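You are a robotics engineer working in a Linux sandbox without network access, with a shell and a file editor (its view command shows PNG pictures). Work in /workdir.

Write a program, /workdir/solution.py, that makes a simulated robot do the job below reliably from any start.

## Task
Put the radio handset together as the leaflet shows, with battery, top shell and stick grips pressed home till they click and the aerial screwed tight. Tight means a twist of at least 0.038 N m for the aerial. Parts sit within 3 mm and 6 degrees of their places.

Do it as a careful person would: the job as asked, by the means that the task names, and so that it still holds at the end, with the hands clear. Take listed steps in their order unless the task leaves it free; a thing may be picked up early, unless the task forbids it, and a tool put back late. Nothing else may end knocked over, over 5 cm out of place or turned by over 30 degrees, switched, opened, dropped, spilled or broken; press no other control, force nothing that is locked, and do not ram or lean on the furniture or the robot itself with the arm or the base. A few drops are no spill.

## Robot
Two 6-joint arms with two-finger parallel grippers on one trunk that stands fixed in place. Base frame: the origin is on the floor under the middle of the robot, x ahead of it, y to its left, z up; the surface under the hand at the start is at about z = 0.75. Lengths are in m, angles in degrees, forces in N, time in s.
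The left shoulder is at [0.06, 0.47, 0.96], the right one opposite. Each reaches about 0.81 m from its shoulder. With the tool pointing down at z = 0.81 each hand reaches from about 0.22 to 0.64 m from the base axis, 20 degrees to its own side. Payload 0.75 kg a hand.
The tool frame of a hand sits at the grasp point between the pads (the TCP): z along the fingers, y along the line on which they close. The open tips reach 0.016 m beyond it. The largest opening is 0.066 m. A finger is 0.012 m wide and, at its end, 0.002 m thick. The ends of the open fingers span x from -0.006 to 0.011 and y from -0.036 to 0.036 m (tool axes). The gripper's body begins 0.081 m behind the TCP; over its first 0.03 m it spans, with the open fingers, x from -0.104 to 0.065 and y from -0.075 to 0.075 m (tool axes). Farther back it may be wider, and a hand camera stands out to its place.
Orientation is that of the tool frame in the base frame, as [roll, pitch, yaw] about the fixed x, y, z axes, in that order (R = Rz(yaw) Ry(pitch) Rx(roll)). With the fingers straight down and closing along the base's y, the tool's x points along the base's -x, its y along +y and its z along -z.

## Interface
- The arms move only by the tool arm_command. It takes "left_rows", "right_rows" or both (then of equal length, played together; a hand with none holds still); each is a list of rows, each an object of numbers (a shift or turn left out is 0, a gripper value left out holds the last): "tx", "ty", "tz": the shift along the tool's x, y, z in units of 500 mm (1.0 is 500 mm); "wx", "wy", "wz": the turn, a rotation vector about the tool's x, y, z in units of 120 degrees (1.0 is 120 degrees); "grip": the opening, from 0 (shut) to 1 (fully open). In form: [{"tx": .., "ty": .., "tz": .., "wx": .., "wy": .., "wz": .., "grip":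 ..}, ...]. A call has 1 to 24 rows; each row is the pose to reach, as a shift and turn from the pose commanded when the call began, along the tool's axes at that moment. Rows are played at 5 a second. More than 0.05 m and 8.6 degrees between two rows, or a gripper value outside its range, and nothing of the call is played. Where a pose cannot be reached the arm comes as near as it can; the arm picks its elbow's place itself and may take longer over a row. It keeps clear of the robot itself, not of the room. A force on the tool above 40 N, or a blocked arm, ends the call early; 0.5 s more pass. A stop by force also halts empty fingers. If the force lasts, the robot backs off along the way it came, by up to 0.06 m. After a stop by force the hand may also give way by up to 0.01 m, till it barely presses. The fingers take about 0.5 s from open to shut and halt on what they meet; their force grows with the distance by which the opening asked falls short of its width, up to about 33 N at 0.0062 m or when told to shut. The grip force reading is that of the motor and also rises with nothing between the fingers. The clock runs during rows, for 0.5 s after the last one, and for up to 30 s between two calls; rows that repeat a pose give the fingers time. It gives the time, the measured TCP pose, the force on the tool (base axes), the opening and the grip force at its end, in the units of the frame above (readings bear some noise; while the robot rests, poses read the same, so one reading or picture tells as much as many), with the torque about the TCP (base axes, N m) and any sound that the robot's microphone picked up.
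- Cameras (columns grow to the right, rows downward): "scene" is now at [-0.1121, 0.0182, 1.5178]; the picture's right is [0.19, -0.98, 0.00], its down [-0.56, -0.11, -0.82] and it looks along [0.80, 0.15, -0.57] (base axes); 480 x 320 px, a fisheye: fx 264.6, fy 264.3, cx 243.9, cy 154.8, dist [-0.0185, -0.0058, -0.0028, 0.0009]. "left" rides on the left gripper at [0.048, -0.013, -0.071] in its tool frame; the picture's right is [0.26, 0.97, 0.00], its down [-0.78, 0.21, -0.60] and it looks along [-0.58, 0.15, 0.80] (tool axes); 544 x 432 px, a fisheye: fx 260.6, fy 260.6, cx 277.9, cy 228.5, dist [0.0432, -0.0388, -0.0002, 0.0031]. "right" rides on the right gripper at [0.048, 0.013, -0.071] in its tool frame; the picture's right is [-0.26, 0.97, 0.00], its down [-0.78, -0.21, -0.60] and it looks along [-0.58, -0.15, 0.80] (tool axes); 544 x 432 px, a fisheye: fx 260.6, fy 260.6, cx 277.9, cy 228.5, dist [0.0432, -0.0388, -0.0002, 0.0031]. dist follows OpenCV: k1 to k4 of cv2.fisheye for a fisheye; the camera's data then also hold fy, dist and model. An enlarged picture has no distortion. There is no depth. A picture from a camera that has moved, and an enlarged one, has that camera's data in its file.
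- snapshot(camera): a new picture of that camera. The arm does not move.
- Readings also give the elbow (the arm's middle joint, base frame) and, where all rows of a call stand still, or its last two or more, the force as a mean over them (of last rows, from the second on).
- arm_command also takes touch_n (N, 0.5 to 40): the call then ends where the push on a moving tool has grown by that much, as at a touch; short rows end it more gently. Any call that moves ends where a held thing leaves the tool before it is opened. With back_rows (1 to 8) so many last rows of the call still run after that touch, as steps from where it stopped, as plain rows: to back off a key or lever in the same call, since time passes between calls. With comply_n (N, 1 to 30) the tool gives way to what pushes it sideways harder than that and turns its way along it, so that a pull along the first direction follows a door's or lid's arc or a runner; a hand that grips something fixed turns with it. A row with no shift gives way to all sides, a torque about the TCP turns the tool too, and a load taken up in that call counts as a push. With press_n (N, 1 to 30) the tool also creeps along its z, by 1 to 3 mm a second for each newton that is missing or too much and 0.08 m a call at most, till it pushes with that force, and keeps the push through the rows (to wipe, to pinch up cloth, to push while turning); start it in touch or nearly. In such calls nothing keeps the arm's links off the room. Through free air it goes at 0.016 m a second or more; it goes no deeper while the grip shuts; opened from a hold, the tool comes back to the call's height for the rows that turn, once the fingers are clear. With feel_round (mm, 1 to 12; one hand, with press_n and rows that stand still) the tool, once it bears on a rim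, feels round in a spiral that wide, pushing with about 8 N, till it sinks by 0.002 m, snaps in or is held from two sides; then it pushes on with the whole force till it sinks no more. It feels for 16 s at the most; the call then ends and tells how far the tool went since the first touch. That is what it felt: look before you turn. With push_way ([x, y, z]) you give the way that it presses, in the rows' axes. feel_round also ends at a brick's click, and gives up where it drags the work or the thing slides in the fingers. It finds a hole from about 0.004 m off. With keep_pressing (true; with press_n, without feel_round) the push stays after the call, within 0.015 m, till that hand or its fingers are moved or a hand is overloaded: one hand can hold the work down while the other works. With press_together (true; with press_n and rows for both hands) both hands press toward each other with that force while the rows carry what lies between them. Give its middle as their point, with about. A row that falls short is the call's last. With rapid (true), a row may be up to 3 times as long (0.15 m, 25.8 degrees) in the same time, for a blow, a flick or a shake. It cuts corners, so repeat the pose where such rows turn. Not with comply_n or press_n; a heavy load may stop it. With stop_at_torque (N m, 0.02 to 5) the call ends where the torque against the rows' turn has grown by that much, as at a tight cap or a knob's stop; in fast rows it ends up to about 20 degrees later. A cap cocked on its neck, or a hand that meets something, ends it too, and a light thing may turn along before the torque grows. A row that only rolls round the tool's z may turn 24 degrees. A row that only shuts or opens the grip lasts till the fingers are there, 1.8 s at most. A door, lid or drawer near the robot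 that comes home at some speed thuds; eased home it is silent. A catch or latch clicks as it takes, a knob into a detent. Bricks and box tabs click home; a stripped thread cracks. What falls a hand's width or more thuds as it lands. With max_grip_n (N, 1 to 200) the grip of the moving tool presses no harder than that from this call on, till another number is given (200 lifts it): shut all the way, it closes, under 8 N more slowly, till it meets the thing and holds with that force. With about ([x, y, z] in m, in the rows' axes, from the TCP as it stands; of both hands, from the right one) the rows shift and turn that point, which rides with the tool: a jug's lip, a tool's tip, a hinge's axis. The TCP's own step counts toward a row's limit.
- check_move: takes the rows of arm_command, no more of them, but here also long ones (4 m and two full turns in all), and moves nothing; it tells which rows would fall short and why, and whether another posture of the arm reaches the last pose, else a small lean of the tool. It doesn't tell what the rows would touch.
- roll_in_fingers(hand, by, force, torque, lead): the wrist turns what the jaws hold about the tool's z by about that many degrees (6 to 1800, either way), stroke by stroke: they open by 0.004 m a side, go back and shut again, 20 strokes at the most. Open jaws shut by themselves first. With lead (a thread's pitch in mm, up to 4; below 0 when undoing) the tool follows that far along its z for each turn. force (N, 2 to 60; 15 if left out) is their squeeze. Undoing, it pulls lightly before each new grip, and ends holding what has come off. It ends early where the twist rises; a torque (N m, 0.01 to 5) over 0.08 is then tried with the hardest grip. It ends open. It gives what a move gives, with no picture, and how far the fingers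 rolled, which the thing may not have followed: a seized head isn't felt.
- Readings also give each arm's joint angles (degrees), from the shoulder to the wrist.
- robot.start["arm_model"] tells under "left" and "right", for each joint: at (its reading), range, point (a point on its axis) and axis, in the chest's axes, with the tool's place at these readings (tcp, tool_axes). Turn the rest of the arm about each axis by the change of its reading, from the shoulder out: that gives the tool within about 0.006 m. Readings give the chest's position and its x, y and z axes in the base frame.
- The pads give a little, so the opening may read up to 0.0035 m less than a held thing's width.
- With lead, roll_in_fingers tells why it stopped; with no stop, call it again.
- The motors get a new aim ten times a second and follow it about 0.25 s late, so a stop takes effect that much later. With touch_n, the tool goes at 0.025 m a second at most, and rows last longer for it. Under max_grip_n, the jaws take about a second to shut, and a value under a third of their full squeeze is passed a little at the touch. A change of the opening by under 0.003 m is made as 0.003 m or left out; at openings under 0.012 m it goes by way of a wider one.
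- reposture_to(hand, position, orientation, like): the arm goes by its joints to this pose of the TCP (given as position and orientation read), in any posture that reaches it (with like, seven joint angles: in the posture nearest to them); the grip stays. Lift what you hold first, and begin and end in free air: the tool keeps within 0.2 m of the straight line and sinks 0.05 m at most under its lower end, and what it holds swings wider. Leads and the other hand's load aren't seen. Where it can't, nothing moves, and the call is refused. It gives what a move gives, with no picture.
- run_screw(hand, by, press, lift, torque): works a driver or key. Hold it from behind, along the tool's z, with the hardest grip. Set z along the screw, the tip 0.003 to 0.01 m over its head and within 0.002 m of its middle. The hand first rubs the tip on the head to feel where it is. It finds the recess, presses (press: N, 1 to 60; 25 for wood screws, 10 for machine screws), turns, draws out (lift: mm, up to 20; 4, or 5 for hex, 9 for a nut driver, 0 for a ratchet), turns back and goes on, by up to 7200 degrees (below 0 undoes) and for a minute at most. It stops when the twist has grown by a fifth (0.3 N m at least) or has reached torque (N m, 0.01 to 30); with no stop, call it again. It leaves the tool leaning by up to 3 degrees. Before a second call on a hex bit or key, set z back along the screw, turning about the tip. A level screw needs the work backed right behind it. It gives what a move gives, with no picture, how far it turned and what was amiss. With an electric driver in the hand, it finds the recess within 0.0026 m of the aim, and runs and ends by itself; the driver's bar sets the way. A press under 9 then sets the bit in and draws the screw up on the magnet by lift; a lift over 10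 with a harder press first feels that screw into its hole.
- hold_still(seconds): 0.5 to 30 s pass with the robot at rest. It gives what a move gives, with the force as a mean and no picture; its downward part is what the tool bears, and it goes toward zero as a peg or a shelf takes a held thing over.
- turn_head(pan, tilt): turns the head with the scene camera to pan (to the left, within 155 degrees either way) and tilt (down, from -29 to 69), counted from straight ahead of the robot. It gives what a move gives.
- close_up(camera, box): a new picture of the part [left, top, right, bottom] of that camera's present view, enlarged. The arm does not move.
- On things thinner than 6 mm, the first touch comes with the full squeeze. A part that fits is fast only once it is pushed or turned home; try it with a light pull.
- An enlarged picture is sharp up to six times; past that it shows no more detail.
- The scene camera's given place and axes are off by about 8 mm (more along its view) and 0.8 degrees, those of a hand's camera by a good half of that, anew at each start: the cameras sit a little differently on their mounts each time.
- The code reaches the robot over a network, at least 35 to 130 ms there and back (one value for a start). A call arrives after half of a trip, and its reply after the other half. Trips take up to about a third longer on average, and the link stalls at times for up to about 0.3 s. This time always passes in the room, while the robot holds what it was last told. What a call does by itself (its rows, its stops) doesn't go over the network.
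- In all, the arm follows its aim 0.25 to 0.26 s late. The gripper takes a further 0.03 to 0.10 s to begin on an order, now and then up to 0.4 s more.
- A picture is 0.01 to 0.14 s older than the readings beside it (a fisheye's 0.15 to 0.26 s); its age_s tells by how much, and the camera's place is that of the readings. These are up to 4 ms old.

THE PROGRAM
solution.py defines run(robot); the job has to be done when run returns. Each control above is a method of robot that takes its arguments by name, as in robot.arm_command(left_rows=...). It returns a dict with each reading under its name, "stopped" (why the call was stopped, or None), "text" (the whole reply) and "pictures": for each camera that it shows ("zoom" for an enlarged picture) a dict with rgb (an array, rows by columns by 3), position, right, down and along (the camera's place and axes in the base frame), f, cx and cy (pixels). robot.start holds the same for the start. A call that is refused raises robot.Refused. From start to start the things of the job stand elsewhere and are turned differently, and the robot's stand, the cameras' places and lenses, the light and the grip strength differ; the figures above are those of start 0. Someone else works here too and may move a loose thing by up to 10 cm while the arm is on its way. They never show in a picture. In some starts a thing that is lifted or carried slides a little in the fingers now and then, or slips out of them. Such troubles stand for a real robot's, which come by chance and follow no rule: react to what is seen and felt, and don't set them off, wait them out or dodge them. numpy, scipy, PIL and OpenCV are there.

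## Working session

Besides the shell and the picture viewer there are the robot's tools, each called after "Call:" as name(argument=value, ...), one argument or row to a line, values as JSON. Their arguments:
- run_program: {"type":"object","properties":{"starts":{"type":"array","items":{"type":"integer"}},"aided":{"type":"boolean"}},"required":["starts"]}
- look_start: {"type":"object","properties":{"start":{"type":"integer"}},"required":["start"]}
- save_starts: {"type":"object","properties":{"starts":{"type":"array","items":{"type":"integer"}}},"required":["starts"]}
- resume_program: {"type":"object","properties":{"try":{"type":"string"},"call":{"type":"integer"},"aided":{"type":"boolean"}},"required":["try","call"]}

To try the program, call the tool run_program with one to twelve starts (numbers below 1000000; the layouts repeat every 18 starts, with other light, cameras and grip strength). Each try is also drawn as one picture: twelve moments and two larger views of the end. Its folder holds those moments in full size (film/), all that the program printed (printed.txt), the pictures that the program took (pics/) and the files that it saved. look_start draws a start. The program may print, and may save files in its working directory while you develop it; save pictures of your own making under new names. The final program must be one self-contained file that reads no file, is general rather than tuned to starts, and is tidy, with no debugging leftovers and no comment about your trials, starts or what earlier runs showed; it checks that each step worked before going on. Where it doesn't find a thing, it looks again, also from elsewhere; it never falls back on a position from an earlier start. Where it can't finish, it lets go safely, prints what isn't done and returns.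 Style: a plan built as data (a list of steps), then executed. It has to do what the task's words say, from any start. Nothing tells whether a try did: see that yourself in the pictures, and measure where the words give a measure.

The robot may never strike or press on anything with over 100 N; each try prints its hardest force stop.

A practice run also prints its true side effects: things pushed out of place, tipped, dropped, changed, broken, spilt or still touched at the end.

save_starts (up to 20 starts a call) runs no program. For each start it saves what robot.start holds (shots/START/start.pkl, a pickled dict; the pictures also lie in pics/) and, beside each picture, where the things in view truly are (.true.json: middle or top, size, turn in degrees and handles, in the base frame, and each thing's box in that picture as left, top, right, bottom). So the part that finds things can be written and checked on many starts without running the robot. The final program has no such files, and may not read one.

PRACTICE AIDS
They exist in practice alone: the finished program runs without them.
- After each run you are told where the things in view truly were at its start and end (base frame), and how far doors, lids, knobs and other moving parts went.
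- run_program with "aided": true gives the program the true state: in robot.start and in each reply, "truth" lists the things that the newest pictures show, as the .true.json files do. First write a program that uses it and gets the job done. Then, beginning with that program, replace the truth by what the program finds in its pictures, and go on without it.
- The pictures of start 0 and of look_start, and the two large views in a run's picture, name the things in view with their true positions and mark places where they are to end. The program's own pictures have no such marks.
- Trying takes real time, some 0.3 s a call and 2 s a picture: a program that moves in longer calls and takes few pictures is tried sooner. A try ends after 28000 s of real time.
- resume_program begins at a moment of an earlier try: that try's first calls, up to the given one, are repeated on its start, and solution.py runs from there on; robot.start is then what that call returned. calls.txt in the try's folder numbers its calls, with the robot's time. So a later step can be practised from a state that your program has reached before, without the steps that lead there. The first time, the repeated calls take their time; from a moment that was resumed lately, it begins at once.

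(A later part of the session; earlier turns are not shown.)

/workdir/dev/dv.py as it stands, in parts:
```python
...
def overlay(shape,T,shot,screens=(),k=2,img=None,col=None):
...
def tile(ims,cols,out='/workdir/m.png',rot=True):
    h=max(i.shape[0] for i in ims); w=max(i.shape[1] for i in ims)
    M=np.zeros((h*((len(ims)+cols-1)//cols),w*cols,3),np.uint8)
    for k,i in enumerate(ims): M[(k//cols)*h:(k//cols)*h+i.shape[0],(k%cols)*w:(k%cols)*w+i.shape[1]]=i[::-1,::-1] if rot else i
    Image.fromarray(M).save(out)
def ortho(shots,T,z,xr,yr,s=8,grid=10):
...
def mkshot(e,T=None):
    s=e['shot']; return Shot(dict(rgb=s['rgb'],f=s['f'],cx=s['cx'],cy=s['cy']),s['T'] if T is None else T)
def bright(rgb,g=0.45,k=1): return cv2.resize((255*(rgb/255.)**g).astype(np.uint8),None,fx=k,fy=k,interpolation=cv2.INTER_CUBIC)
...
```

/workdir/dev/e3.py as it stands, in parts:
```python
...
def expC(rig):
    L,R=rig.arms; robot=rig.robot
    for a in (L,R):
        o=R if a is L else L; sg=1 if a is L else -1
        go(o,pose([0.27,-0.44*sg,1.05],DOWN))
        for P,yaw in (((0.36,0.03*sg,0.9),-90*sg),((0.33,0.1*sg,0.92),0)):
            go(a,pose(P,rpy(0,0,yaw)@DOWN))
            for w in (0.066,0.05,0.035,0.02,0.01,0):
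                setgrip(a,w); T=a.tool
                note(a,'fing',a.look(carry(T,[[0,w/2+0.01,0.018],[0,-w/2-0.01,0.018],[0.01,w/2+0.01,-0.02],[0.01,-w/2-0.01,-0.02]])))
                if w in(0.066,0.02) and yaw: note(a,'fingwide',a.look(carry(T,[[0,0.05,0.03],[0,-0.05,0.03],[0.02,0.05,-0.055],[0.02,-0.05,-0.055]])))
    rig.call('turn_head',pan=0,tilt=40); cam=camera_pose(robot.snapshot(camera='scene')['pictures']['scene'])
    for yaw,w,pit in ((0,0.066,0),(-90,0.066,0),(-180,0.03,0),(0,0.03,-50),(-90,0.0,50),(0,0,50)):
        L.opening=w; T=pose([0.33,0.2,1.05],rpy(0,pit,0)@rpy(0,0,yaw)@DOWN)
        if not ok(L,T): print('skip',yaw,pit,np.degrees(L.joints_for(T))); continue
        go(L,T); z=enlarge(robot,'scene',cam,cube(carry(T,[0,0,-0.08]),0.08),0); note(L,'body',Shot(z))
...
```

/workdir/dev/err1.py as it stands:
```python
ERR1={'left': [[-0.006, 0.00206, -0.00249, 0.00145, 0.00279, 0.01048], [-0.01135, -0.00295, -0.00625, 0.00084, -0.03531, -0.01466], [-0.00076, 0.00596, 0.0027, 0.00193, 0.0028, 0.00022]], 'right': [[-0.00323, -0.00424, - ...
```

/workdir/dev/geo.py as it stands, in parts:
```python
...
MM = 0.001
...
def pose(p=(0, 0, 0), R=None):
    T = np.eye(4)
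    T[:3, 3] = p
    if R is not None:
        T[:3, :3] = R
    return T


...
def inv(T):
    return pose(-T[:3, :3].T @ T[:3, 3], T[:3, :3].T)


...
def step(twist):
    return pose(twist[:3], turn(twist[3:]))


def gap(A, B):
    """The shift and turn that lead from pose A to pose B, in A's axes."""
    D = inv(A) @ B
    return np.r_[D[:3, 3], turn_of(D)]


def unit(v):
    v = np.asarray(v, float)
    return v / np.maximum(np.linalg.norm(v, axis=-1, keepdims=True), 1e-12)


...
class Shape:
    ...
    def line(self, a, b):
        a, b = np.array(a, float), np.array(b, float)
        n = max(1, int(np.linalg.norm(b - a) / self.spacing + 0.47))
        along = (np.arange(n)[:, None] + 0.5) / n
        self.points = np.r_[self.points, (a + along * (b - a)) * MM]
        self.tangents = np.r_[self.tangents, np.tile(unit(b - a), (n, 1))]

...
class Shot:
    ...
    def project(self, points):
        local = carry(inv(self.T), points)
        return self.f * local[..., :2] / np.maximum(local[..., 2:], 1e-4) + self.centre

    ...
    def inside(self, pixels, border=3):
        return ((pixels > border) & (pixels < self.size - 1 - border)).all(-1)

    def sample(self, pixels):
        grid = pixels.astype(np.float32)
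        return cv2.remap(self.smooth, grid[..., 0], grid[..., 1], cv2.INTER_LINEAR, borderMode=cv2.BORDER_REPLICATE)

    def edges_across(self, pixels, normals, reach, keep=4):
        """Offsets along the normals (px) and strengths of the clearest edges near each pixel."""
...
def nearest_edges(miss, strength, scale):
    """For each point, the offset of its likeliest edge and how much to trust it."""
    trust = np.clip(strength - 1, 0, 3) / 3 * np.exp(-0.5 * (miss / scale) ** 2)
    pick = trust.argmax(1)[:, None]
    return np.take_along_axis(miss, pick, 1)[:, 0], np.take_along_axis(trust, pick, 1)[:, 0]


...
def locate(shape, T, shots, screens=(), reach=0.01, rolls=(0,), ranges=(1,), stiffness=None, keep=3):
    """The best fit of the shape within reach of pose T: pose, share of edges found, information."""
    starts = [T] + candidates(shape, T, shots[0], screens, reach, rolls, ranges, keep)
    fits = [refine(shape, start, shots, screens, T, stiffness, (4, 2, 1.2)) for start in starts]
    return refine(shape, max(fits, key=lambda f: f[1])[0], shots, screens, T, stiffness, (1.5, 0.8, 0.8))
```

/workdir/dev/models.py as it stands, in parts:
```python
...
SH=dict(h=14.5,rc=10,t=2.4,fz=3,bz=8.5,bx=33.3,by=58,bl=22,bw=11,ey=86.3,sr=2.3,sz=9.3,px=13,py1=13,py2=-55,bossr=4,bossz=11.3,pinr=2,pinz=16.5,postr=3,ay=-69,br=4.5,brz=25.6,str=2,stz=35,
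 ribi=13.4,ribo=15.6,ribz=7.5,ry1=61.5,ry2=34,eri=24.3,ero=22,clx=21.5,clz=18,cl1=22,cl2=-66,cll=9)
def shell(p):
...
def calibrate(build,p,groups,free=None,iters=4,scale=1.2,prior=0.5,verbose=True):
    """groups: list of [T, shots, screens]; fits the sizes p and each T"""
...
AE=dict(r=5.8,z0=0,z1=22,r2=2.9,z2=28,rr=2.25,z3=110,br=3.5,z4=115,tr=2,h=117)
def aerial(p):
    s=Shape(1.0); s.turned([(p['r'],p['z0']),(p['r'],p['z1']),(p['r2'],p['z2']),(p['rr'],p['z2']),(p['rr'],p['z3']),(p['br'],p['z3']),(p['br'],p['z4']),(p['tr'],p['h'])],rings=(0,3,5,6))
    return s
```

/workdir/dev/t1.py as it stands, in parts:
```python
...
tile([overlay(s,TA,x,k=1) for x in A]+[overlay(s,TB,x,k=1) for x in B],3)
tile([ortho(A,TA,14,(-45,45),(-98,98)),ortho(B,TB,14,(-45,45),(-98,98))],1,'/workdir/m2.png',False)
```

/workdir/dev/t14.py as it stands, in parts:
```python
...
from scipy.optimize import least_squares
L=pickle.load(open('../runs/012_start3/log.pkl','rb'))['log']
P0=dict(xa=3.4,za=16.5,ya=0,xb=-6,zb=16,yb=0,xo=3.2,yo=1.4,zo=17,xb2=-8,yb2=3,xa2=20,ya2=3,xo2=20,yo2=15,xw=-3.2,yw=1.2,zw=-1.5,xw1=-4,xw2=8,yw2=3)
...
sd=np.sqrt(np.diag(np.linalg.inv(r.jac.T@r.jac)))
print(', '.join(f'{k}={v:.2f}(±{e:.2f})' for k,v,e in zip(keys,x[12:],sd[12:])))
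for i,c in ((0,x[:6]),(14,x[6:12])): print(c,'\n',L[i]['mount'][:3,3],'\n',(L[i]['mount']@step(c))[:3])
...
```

View /workdir/m.png

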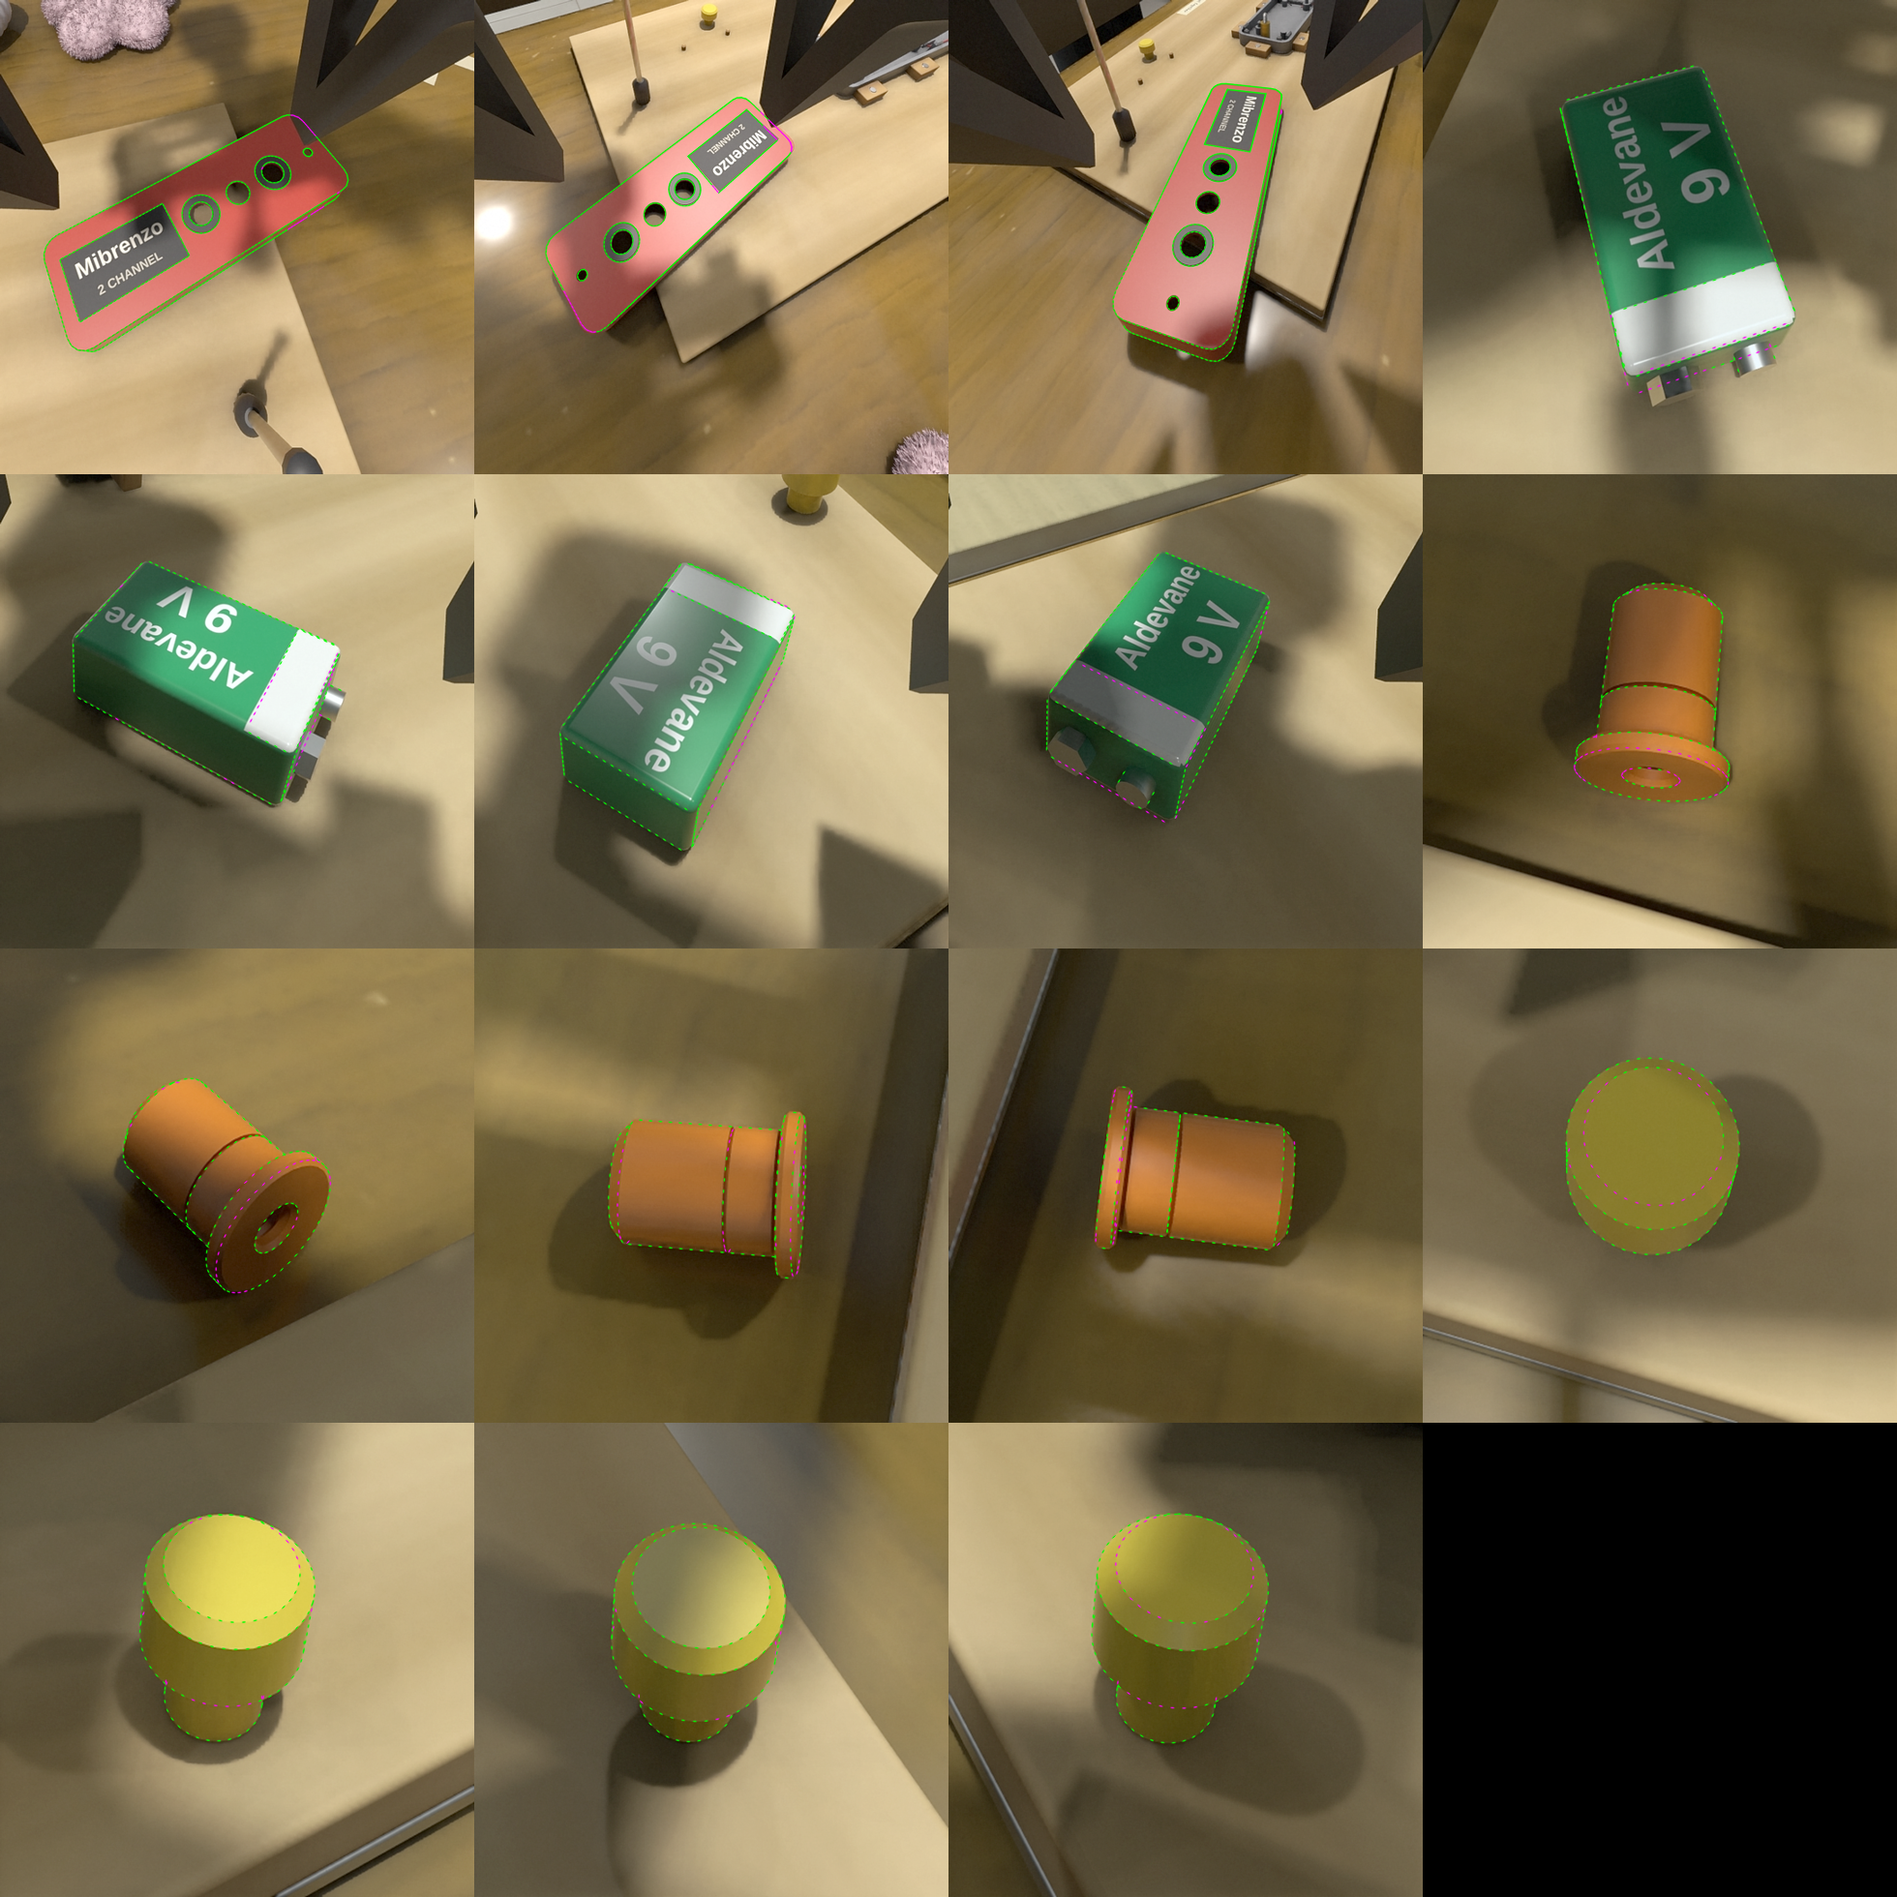

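```bash
cd /workdir/dev; python3 - <<'E'
from dv import *
from models import *
L2=pickle.load(open('../runs/014_start1/log.pkl','rb'))['log']
T=pose([0.325,-0.222,0.764]); p=AE; s=aerial(p); G=[]
for i in range(28,46,3):
    shs=[mkshot(L2[i+k]) for k in range(3)]; P,share,_=locate(s,T,shs,reach=0.004,stiffness=np.diag([1e3]*3+[1e5]*3)); G.append([P,shs,()]); print(share)
free=[k for k in p if k not in('h','z0')]
p=calibrate(aerial,p,G,free,scale=3,iters=6,verbose=False); p=calibrate(aerial,p,G,free,scale=1.2,iters=3); pickle.dump(p,open('AE.pkl','wb'))
for g in G: print(gap(T,g[0])*1e3)
s=aerial(p); tile([overlay(s,G[i][0],G[i][1][j],k=1.2) for i in (1,5) for j in range(3)],3)
E
cat > t15.py <<'E'
from dv import *
from scipy.optimize import least_squares
from err1 import ERR1
L=pickle.load(open('../runs/012_start3/log.pkl','rb'))['log'][:28]
L1=[e for e in pickle.load(open('../runs/014_start1/log.pkl','rb'))['log'] if e['tag']=='fing']
E=[e for e in L if e['tag'] in('fing','fingwide') and e['r'][e['side']+'_width']>0.005]
cam=[0 if e['side']=='left' else 1 for e in E]+[2 if e['side']=='left' else 3 for e in L1]; E+=L1
P0=dict(xa=3.4,za=16.04,ya=-0.11,xb=-6,zb=16,yb=-0.13,xo=3.42,yo=1.22,zo=17.84,xb2=-19.7,yb2=3.67,xa2=11,ya2=3.7,xo2=11.34,yo2=18.46,xw=-2.48,yw=1.76,zw=-1.47,xw1=-9.94,xw2=1.42,yw2=3.84)
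def segs(p):
    A=(p['xa'],p['ya'],p['za']);B=(p['xb'],p['yb'],p['zb']);O=(p['xo'],p['yo'],p['zo']);W=(p['xw'],p['yw'],p['zw']);z=-22
    return np.array([(A,B),(B,(p['xb2'],p['yb2'],z)),(O,(p['xo2'],p['yo2'],z)),(A,(p['xa2'],p['ya2'],z)),(W,(p['xw1'],p['yw2'],z)),(W,(p['xw2'],p['yw2'],z)),(A,O)])*MM
keys=list(P0); SH=[mkshot(e) for e in E]
def proj(i,s,x):
    p=dict(zip(keys,x[24:])); e=E[i]; SH[i].T=e['mount']@step(x[6*cam[i]:6*cam[i]+6])
    return SH[i].project(segs(p)*(1,s,1)+(0,s*e['r'][e['side']+'_width']/2,0))
def dist(seg,px):
    d=unit(seg[1]-seg[0]); return (np.array(px)-seg[0])@np.array([-d[1],d[0]])
def prior(x):
    p=dict(zip(keys,x[24:])); return np.r_[x[:24]/np.array(([0.008]*3+[0.006]*3)*4),(p['xb']+6)*30,(p['zb']-16)*30,(x[24:]-list(P0.values()))/10]
x=np.r_[np.zeros(24),list(P0.values())]; sc=np.r_[[1e-3]*24,[1]*len(keys)]
for c,pos in ((0,(0.0402,-0.0095,-0.0673)),(1,(0.0364,0.0158,-0.0653)),(2,(0.035,-0.0111,-0.067)),(3,(0.041,0.0074,-0.071))):
    M=E[cam.index(c)]['mount']; x[6*c:6*c+3]=M[:3,:3].T@(pos-M[:3,3])
def score(x,idx):
    t=0
    for i in idx:
        for s in (1,-1):
            for seg in proj(i,s,x)[:3]:
                px=seg[0]+np.linspace(0.1,0.9,15)[:,None]*(seg[1]-seg[0]); d=unit(seg[1]-seg[0]); n=np.array([-d[1],d[0]]); m=SH[i].inside(px)
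                if m.any(): t+=np.abs(np.log(10+SH[i].sample((px[m]+3*n)[None]).mean(-1))-np.log(10+SH[i].sample((px[m]-3*n)[None]).mean(-1))).sum()
    return t
rng=np.random.default_rng(0)
for c in range(4):
    idx=[cam.index(c),cam.index(c)+2]; best=score(x,idx)
    for it in range(1500):
        y=x.copy(); y[6*c:6*c+3]+=rng.normal(size=3)*0.003*(1-it/1520); s=score(y,idx)
        if s>best: best,x=s,y
    print(best)
use=range(len(E))
for scale in (5,3,2,1.2,0.8,0.8):
    obs=[]
    for i in use:
        for s in (1,-1):
            for k,seg in enumerate(proj(i,s,x)):
                if k in (3,6) and scale>3: continue
                n_=int(np.linalg.norm(seg[1]-seg[0])/12)+1; px=seg[0]+((np.arange(n_)+0.5)/n_)[:,None]*(seg[1]-seg[0]); px=px[SH[i].inside(px)]
                if not len(px): continue
                d=unit(seg[1]-seg[0]); n=np.tile([-d[1],d[0]],(len(px),1)); pl,st=SH[i].edges_across(px,n,int(2.5*scale+2)); miss,tr=nearest_edges(pl,st,scale)
                obs.append((i,s,k,px+n*miss[:,None],tr))
    def res(x):
        pr={(i,s):proj(i,s,x) for i in use for s in (1,-1)}
        return np.r_[np.concatenate([dist(pr[i,s][k],px)*np.sqrt(tr)/scale for i,s,k,px,tr in obs]),prior(x)]
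    r=least_squares(res,x,x_scale=sc,max_nfev=6); x=r.x
    print(scale,[round(np.concatenate([o[4] for o in obs if o[2]==k] or [[0]]).mean(),2) for k in range(7)],r.fun.std()*scale)
sd=np.sqrt(np.diag(np.linalg.inv(r.jac.T@r.jac)))
print(', '.join(f'{k}={v:.2f}(±{e:.2f})' for k,v,e in zip(keys,x[24:],sd[24:])))
for c in range(4):
    M=E[cam.index(c)]['mount']; C=M@step(x[6*c:6*c+6]); print(c,'given',M[:3,3]*1e3,'fit',C[:3,3]*1e3,'rot',np.degrees(x[6*c+3:6*c+6]),np.degrees(sd[6*c+3:6*c+6]))
    if c>1: K=M@step(np.array(ERR1[E[cam.index(c)]['side']][2])); print('  kin',K[:3,3]*1e3,np.degrees(ERR1[E[cam.index(c)]['side']][2][3:]),'finger frame in kinematic tool frame',gap(np.eye(4),K@inv(C))*([1e3]*3+[57.3]*3))
ims=[]
for i in [cam.index(2),cam.index(2)+2,cam.index(3),cam.index(3)+2]:
    im=bright(SH[i].rgb,0.5,1.6)
    for s in (1,-1):
        for seg in proj(i,s,x): cv2.line(im,*[tuple((((p+0.5)*1.6-0.5)*16).astype(int)) for p in seg],(0,255,0),1,cv2.LINE_AA,4)
    ims.append(im)
tile(ims,2,rot=False,out='/workdir/m2.png')
E
python3 t15.py
```

```text
0.6192566346608221
0.4179747990435869
0.3803531548568025
0.4755496817022395
0.4217074819119823
0.43082539475682613
it 0 share 0.867 max step 0.156
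it 1 share 0.869 max step 0.1
it 2 share 0.871 max step 0.012
r=5.91, z1=21.62(±0.16), r2=2.90(±0.10), z2=25.88(±0.10), rr=1.97, z3=110.99(±0.24), br=3.28, z4=115.47(±0.25), tr=0.93(±0.39)
[  -0.7824    0.084     4.7619   -0.8687  -11.3358 -355.4043]
[ -0.7681  -1.5647   2.3276   7.3605 -15.8939 -66.7551]
[ -0.0191  -1.6709   0.9092   5.4964  -4.2762 -97.435 ]
[ -1.0821   0.3815   1.7445  -0.977  -12.4274  13.7704]
[  0.9521  -1.3203   1.5552   6.3151   2.3373 -21.1545]
[  -0.6661   -1.6426    0.6066   19.9074   -0.0944 -142.3014]
160.7706
200.30913
120.132996
134.07065
5 [np.float64(0.85), np.float64(0.91), np.float64(0.94), np.float64(0.0), np.float64(0.87), np.float64(0.93), np.float64(0.0)] 0.6419893006584348
3 [np.float64(0.87), np.float64(0.91), np.float64(0.96), np.float64(0.38), np.float64(0.88), np.float64(0.92), np.float64(0.71)] 0.5428037577262881
2 [np.float64(0.85), np.float64(0.9), np.float64(0.95), np.float64(0.65), np.float64(0.87), np.float64(0.91), np.float64(0.86)] 0.4682481412175867
1.2 [np.float64(0.83), np.float64(0.87), np.float64(0.92), np.float64(0.61), np.float64(0.83), np.float64(0.87), np.float64(0.81)] 0.38605119549789724
0.8 [np.float64(0.79), np.float64(0.81), np.float64(0.89), np.float64(0.54), np.float64(0.77), np.float64(0.81), np.float64(0.69)] 0.32342263476185434
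0.8 [np.float64(0.8), np.float64(0.81), np.float64(0.89), np.float64(0.55), np.float64(0.77), np.float64(0.81), np.float64(0.69)] 0.32123336402076674
xa=3.85(±0.05), za=16.16(±0.11), ya=-0.10(±0.01), xb=-6.00(±0.03), zb=16.00(±0.03), yb=-0.15(±0.01), xo=3.53(±0.08), yo=1.47(±0.05), zo=17.23(±0.19), xb2=-19.57(±0.15), yb2=3.61(±0.02), xa2=10.99(±0.13), ya2=3.98(±0.02), xo2=11.40(±0.14), yo2=18.36(±0.09), xw=-2.43(±0.08), yw=1.71(±0.01), zw=-1.49(±0.09), xw1=-9.82(±0.14), xw2=1.51(±0.13), yw2=3.78(±0.02)
0 given [ 48.825  -12.2467 -70.9853] fit [ 40.2136  -9.3545 -67.2213] rot [ 0.3032  0.0277 -0.4802] [0.1639 0.0407 0.0288]
1 given [ 46.0979  12.6764 -71.0953] fit [ 36.4305  15.7226 -65.1499] rot [ 0.1219 -0.1162 -0.1295] [0.1643 0.0425 0.0296]
2 given [ 48.1153 -11.9664 -70.5781] fit [ 37.508  -10.7348 -72.0178] rot [ 0.1632  0.1662 -0.1696] [0.1661 0.051  0.0338]
  kin [ 41.741  -11.0575 -71.9678] [0.1106 0.1604 0.0126] finger frame in kinematic tool frame [ 4.1749 -0.2776  0.0129 -0.114  -0.0238  0.1498]
3 given [ 47.2075  10.2935 -70.5381] fit [ 43.1188   7.1524 -76.7324] rot [-0.0073 -0.1831  0.384 ] [0.1659 0.0491 0.0342]
  kin [ 47.8897   7.3829 -76.0307] [-0.1885 -0.1387  0.2401] finger frame in kinematic tool frame [ 4.5362  0.2101  0.5674  0.0953 -0.1622 -0.142 ]
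```

View /workdir/m.png

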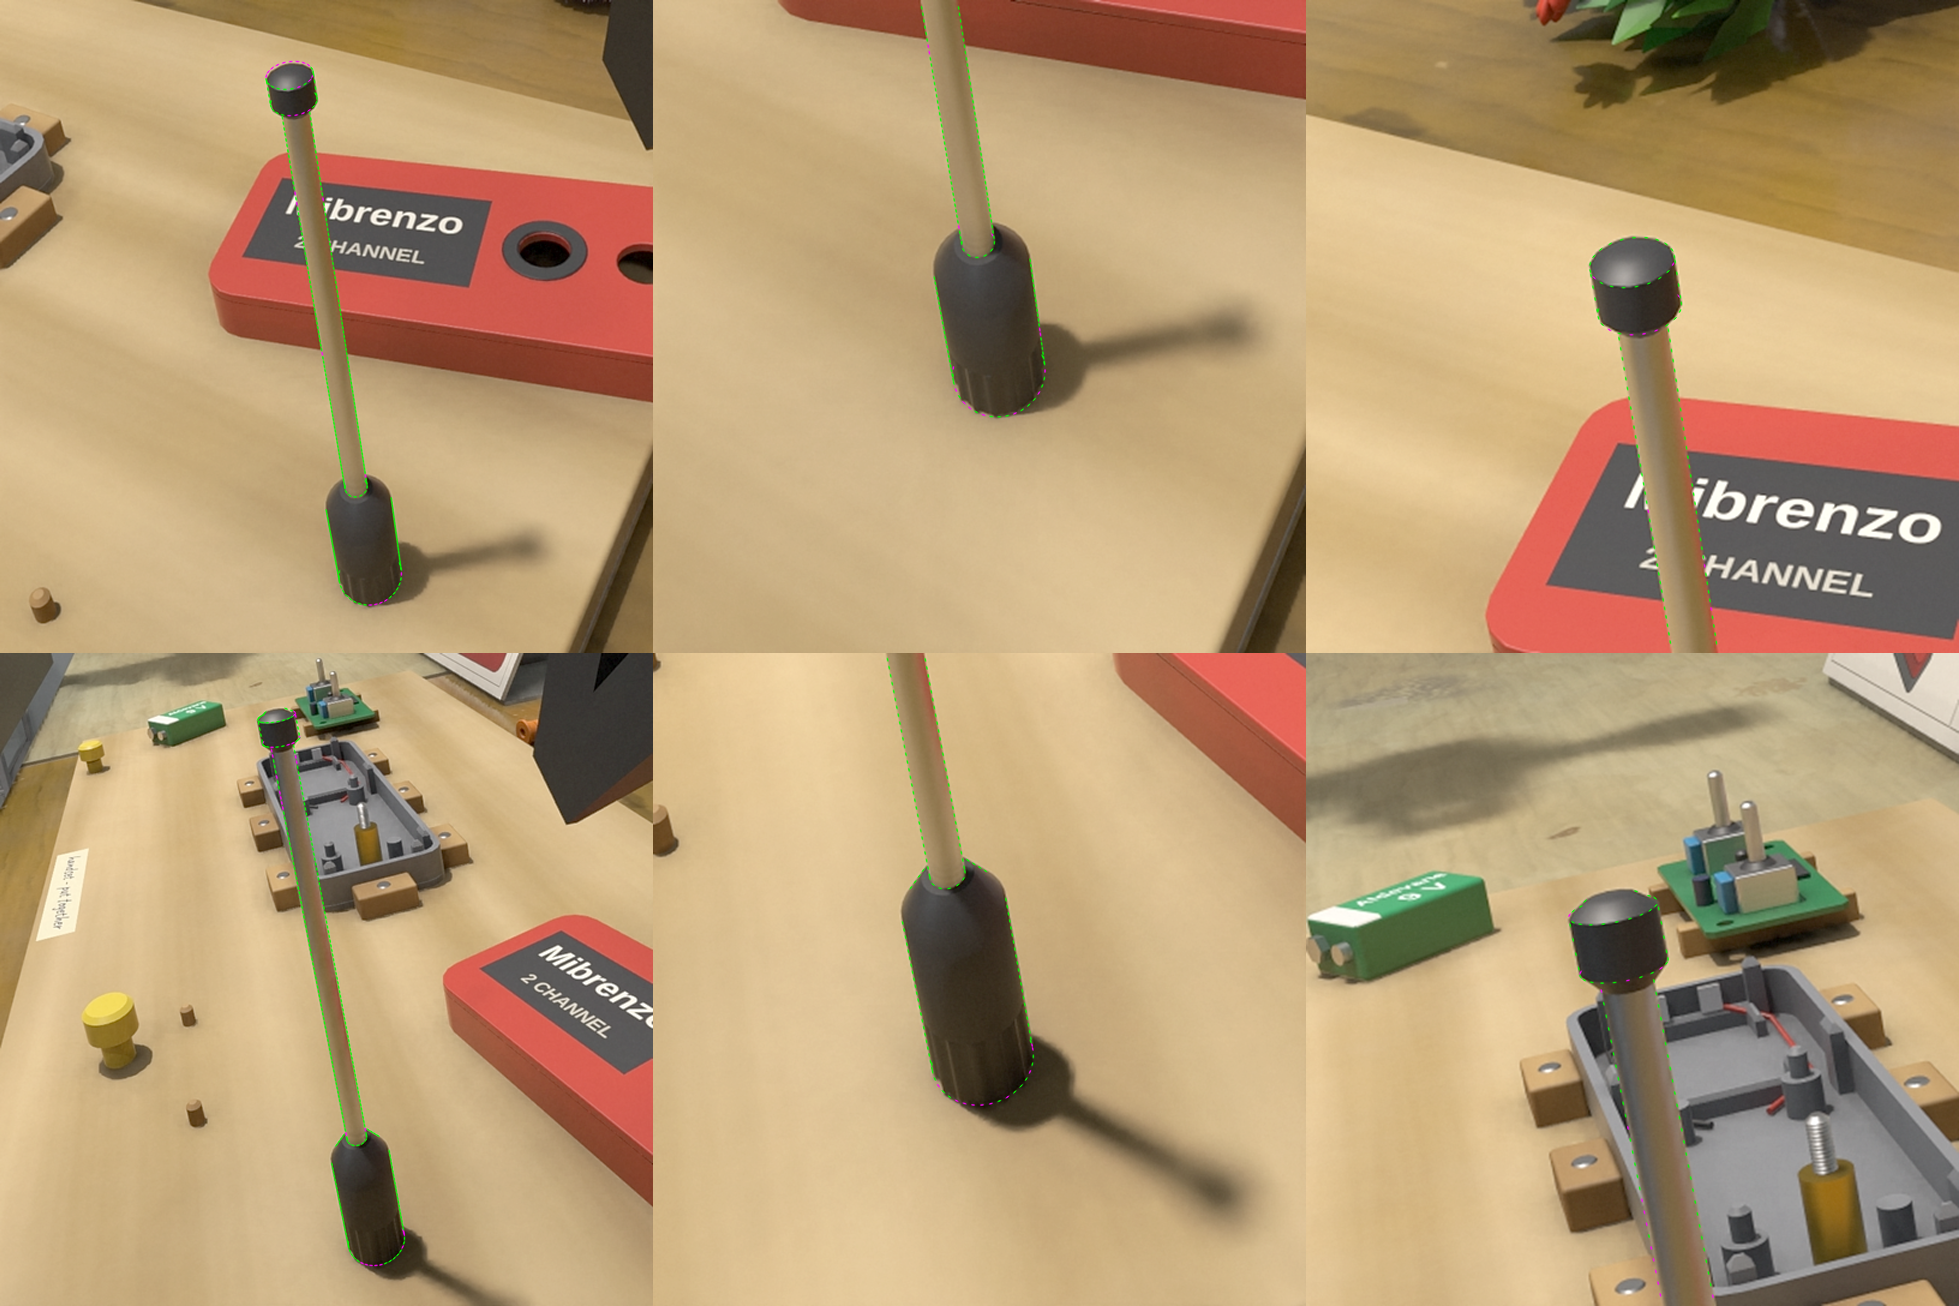

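View /workdir/m2.png

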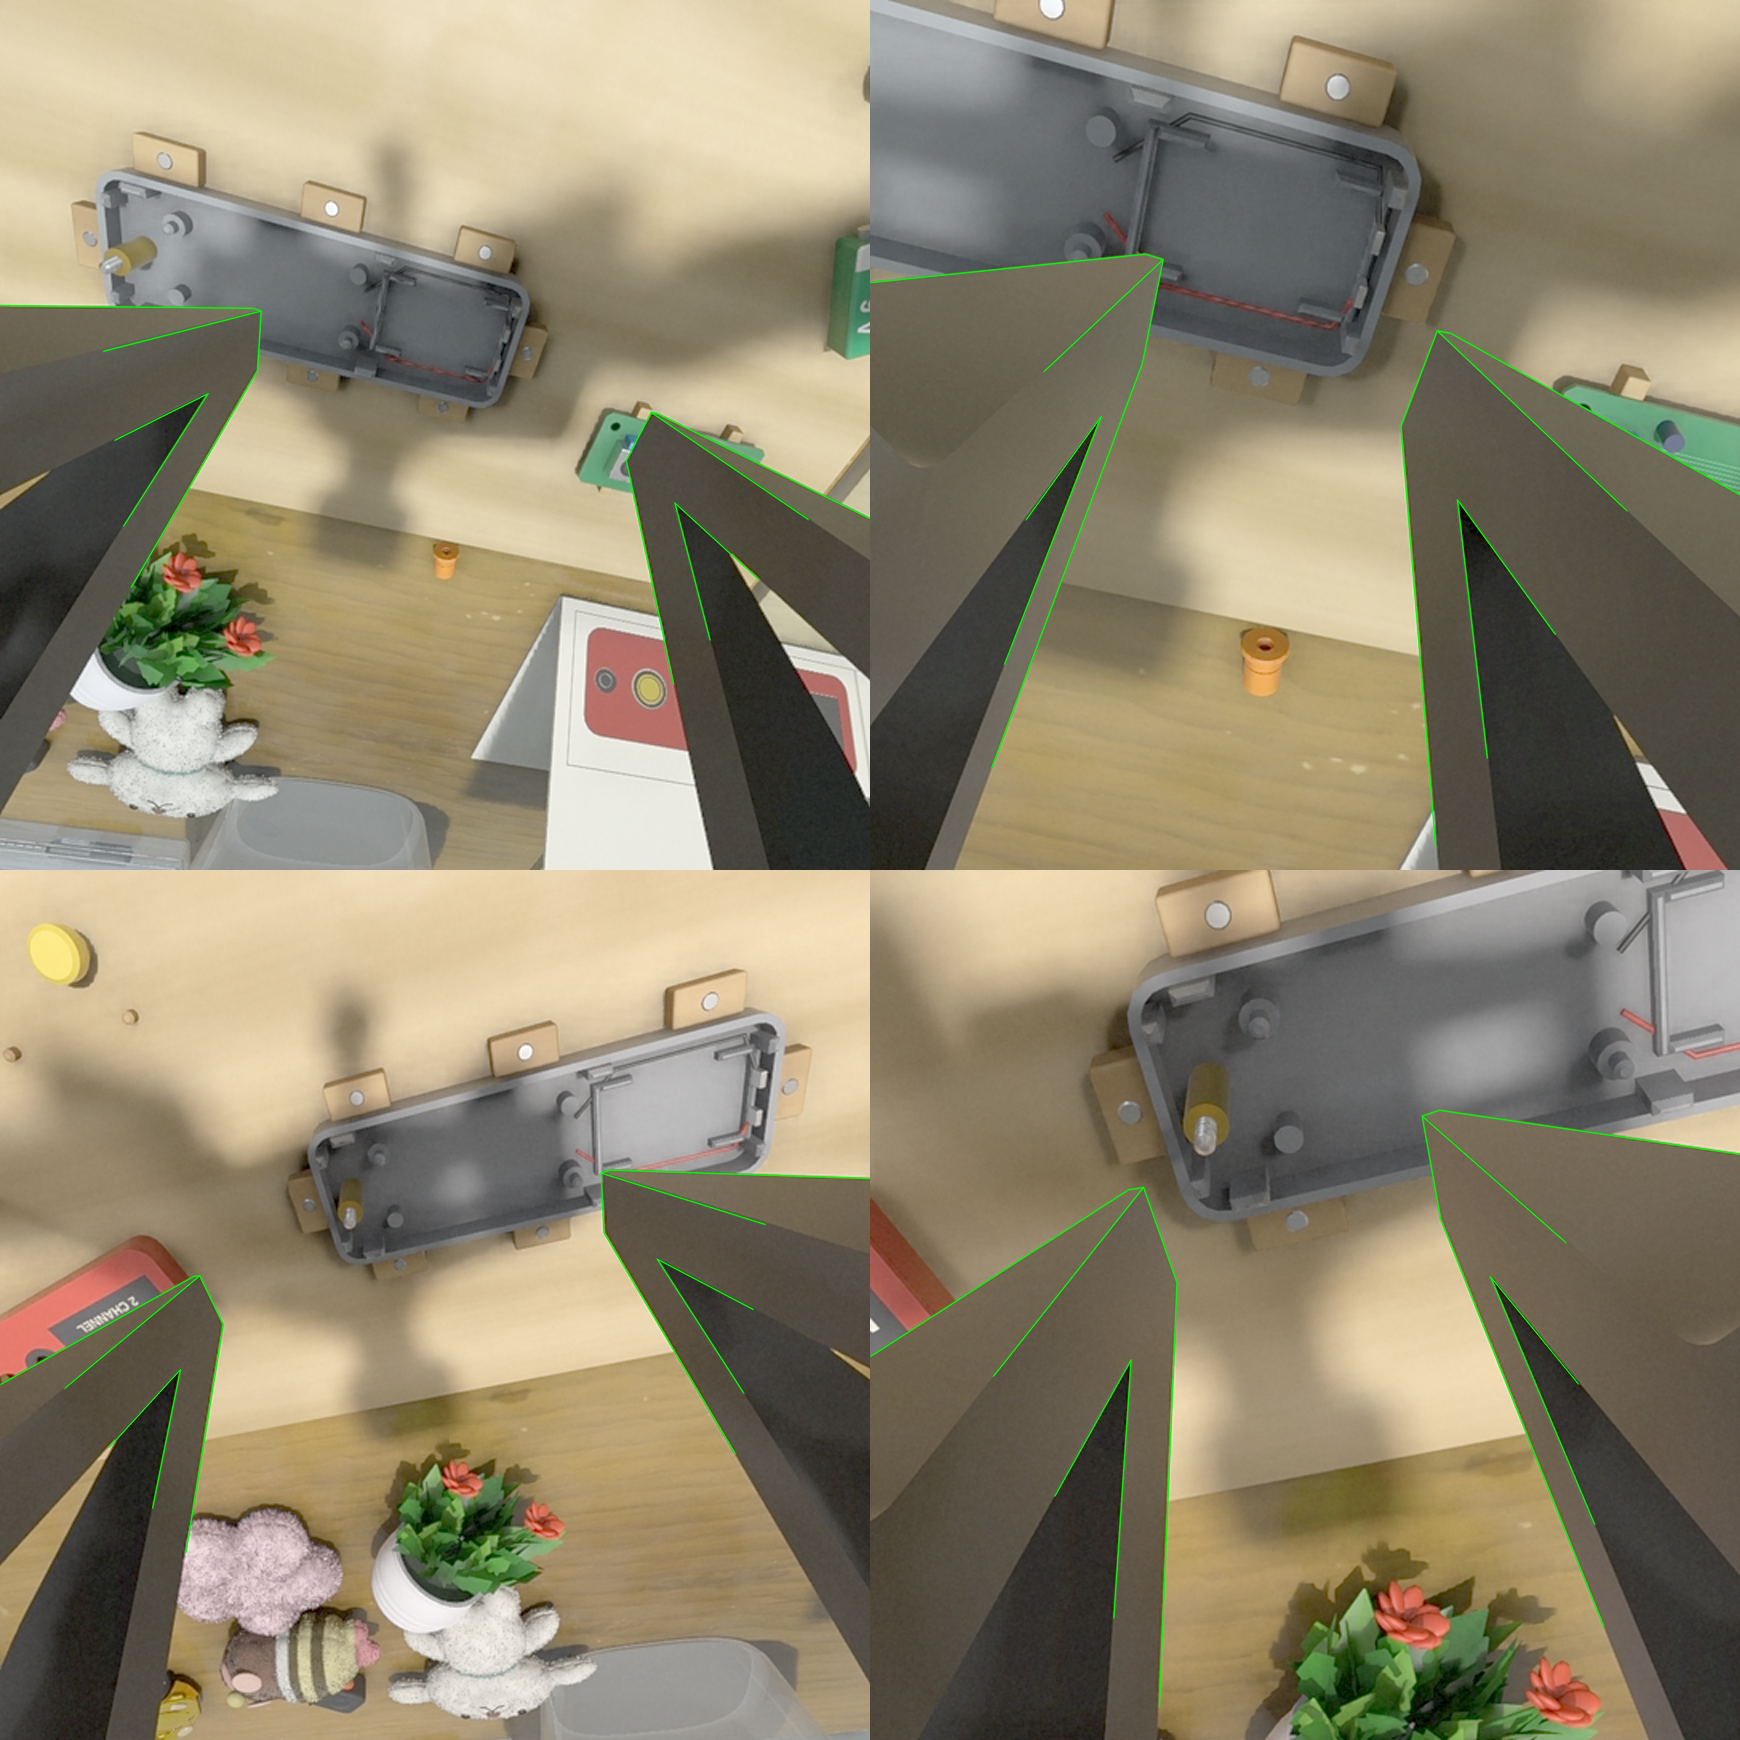

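```bash
cd /workdir/dev; python3 - <<'E'
from dv import *
from models import *
p=pickle.load(open('SH.pkl','rb')); print({k:round(v,2) for k,v in p.items()})
L2=pickle.load(open('../runs/014_start1/log.pkl','rb'))['log']
s=shell(p); T=pose([0.365,0,0.764]); ims=[]
for i in (22,23):
    sh=mkshot(L2[i]); P,share,_=locate(s,T,[sh],reach=0.003); print(share,gap(T,P)*1e3)
    ims+=[ortho([sh],P,z,(-30,30),(15,85),12,5) for z in (7.5,12)]
tile(ims,2,rot=False)
E
python3 - <<'E'
import json
for k in (0,5,11,15):
    for t in json.load(open(f'/workdir/shots/{k}/pics/000_scene.true.json'))['things']:
        if 'leaflet' in t['name'] or 'board' in t['name']: print(k,t)
E
```

```text
{'h': np.float64(13.71), 'rc': np.float64(9.08), 't': np.float64(2.57), 'fz': np.float64(2.82), 'bz': np.float64(8.45), 'bx': np.float64(33.28), 'by': np.float64(57.87), 'bl': np.float64(21.67), 'bw': np.float64(10.94), 'ey': np.float64(86.2), 'sr': np.float64(2.2), 'sz': np.float64(9.04), 'px': np.float64(12.98), 'py1': np.float64(12.96), 'py2': np.float64(-54.96), 'bossr': np.float64(4.0), 'bossz': np.float64(10.79), 'pinr': np.float64(1.96), 'pinz': np.float64(16.45), 'postr': np.float64(2.99), 'ay': np.float64(-68.93), 'br': np.float64(4.45), 'brz': np.float64(25.27), 'str': np.float64(2.0), 'stz': np.float64(34.53), 'ribi': np.float64(13.55), 'ribo': np.float64(15.4), 'ribz': np.float64(6.67), 'ry1': np.float64(62.87), 'ry2': np.float64(33.74), 'eri': np.float64(24.23), 'ero': np.float64(21.74), 'clx': np.float64(21.01), 'clz': np.float64(16.05), 'cl1': np.float64(21.94), 'cl2': np.float64(-65.93), 'cll': np.float64(8.12)}
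0.5661455236690164 [ 0.279   0.4146 -0.4775  0.7628 -2.9654  0.8864]
0.4549870557831926 [ 0.4456  0.5016 -0.9619  3.5447 -5.6229  1.4522]
0 {'name': 'circuit board', 'centre': [0.4, 0.27, 0.786], 'size': [0.08, 0.038, 0.029], 'yaw': -90.0, 'tilt': 0, 'foot_top_z': [0.772, 0.801], 'box': [188, 233, 214, 246]}
0 {'name': 'handset job board', 'centre': [0.355, 0.1, 0.761], 'size': [0.52, 0.25, 0.023], 'yaw': -90.0, 'tilt': 0, 'foot_top_z': [0.75, 0.773], 'box': [157, 219, 333, 304]}
0 {'name': 'radio handset leaflet', 'centre': [0.638, 0.502, 0.883], 'size': [0.42, 0.193, 0.265], 'yaw': -89.0, 'tilt': 0, 'foot_top_z': [0.75, 1.015], 'box': [118, 126, 219, 213]}
5 {'name': 'circuit board', 'centre': [0.4, 0.27, 0.786], 'size': [0.08, 0.038, 0.029], 'yaw': -90.0, 'tilt': 0, 'foot_top_z': [0.772, 0.801], 'box': [229, 59, 254, 74]}
5 {'name': 'handset job board', 'centre': [0.355, 0.1, 0.761], 'size': [0.52, 0.25, 0.023], 'yaw': -90.0, 'tilt': 0, 'foot_top_z': [0.75, 0.773], 'box': [194, 48, 365, 159]}
5 {'name': 'radio handset leaflet', 'centre': [0.618, 0.481, 0.883], 'size': [0.42, 0.193, 0.265], 'yaw': -92.0, 'tilt': 0, 'foot_top_z': [0.75, 1.015], 'box': [161, -47, 279, 52]}
11 {'name': 'circuit board', 'centre': [0.5, 0.27, 0.786], 'size': [0.08, 0.038, 0.029], 'yaw': -90.0, 'tilt': 0, 'foot_top_z': [0.772, 0.801], 'box': [165, 95, 188, 105]}
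11 {'name': 'handset job board', 'centre': [0.455, 0.1, 0.761], 'size': [0.52, 0.25, 0.023], 'yaw': -90.0, 'tilt': 0, 'foot_top_z': [0.75, 0.773], 'box': [145, 86, 300, 143]}
11 {'name': 'radio handset leaflet', 'centre': [0.726, 0.5, 0.883], 'size': [0.42, 0.193, 0.265], 'yaw': -90.0, 'tilt': 0, 'foot_top_z': [0.75, 1.015], 'box': [76, 5, 191, 90]}
15 {'name': 'circuit board', 'centre': [0.5, 0.12, 0.786], 'size': [0.08, 0.038, 0.029], 'yaw': -90.0, 'tilt': 0, 'foot_top_z': [0.772, 0.801], 'box': [190, 51, 213, 63]}
15 {'name': 'handset job board', 'centre': [0.455, -0.05, 0.761], 'size': [0.52, 0.25, 0.023], 'yaw': -90.0, 'tilt': 0, 'foot_top_z': [0.75, 0.773], 'box': [173, 43, 329, 103]}
```

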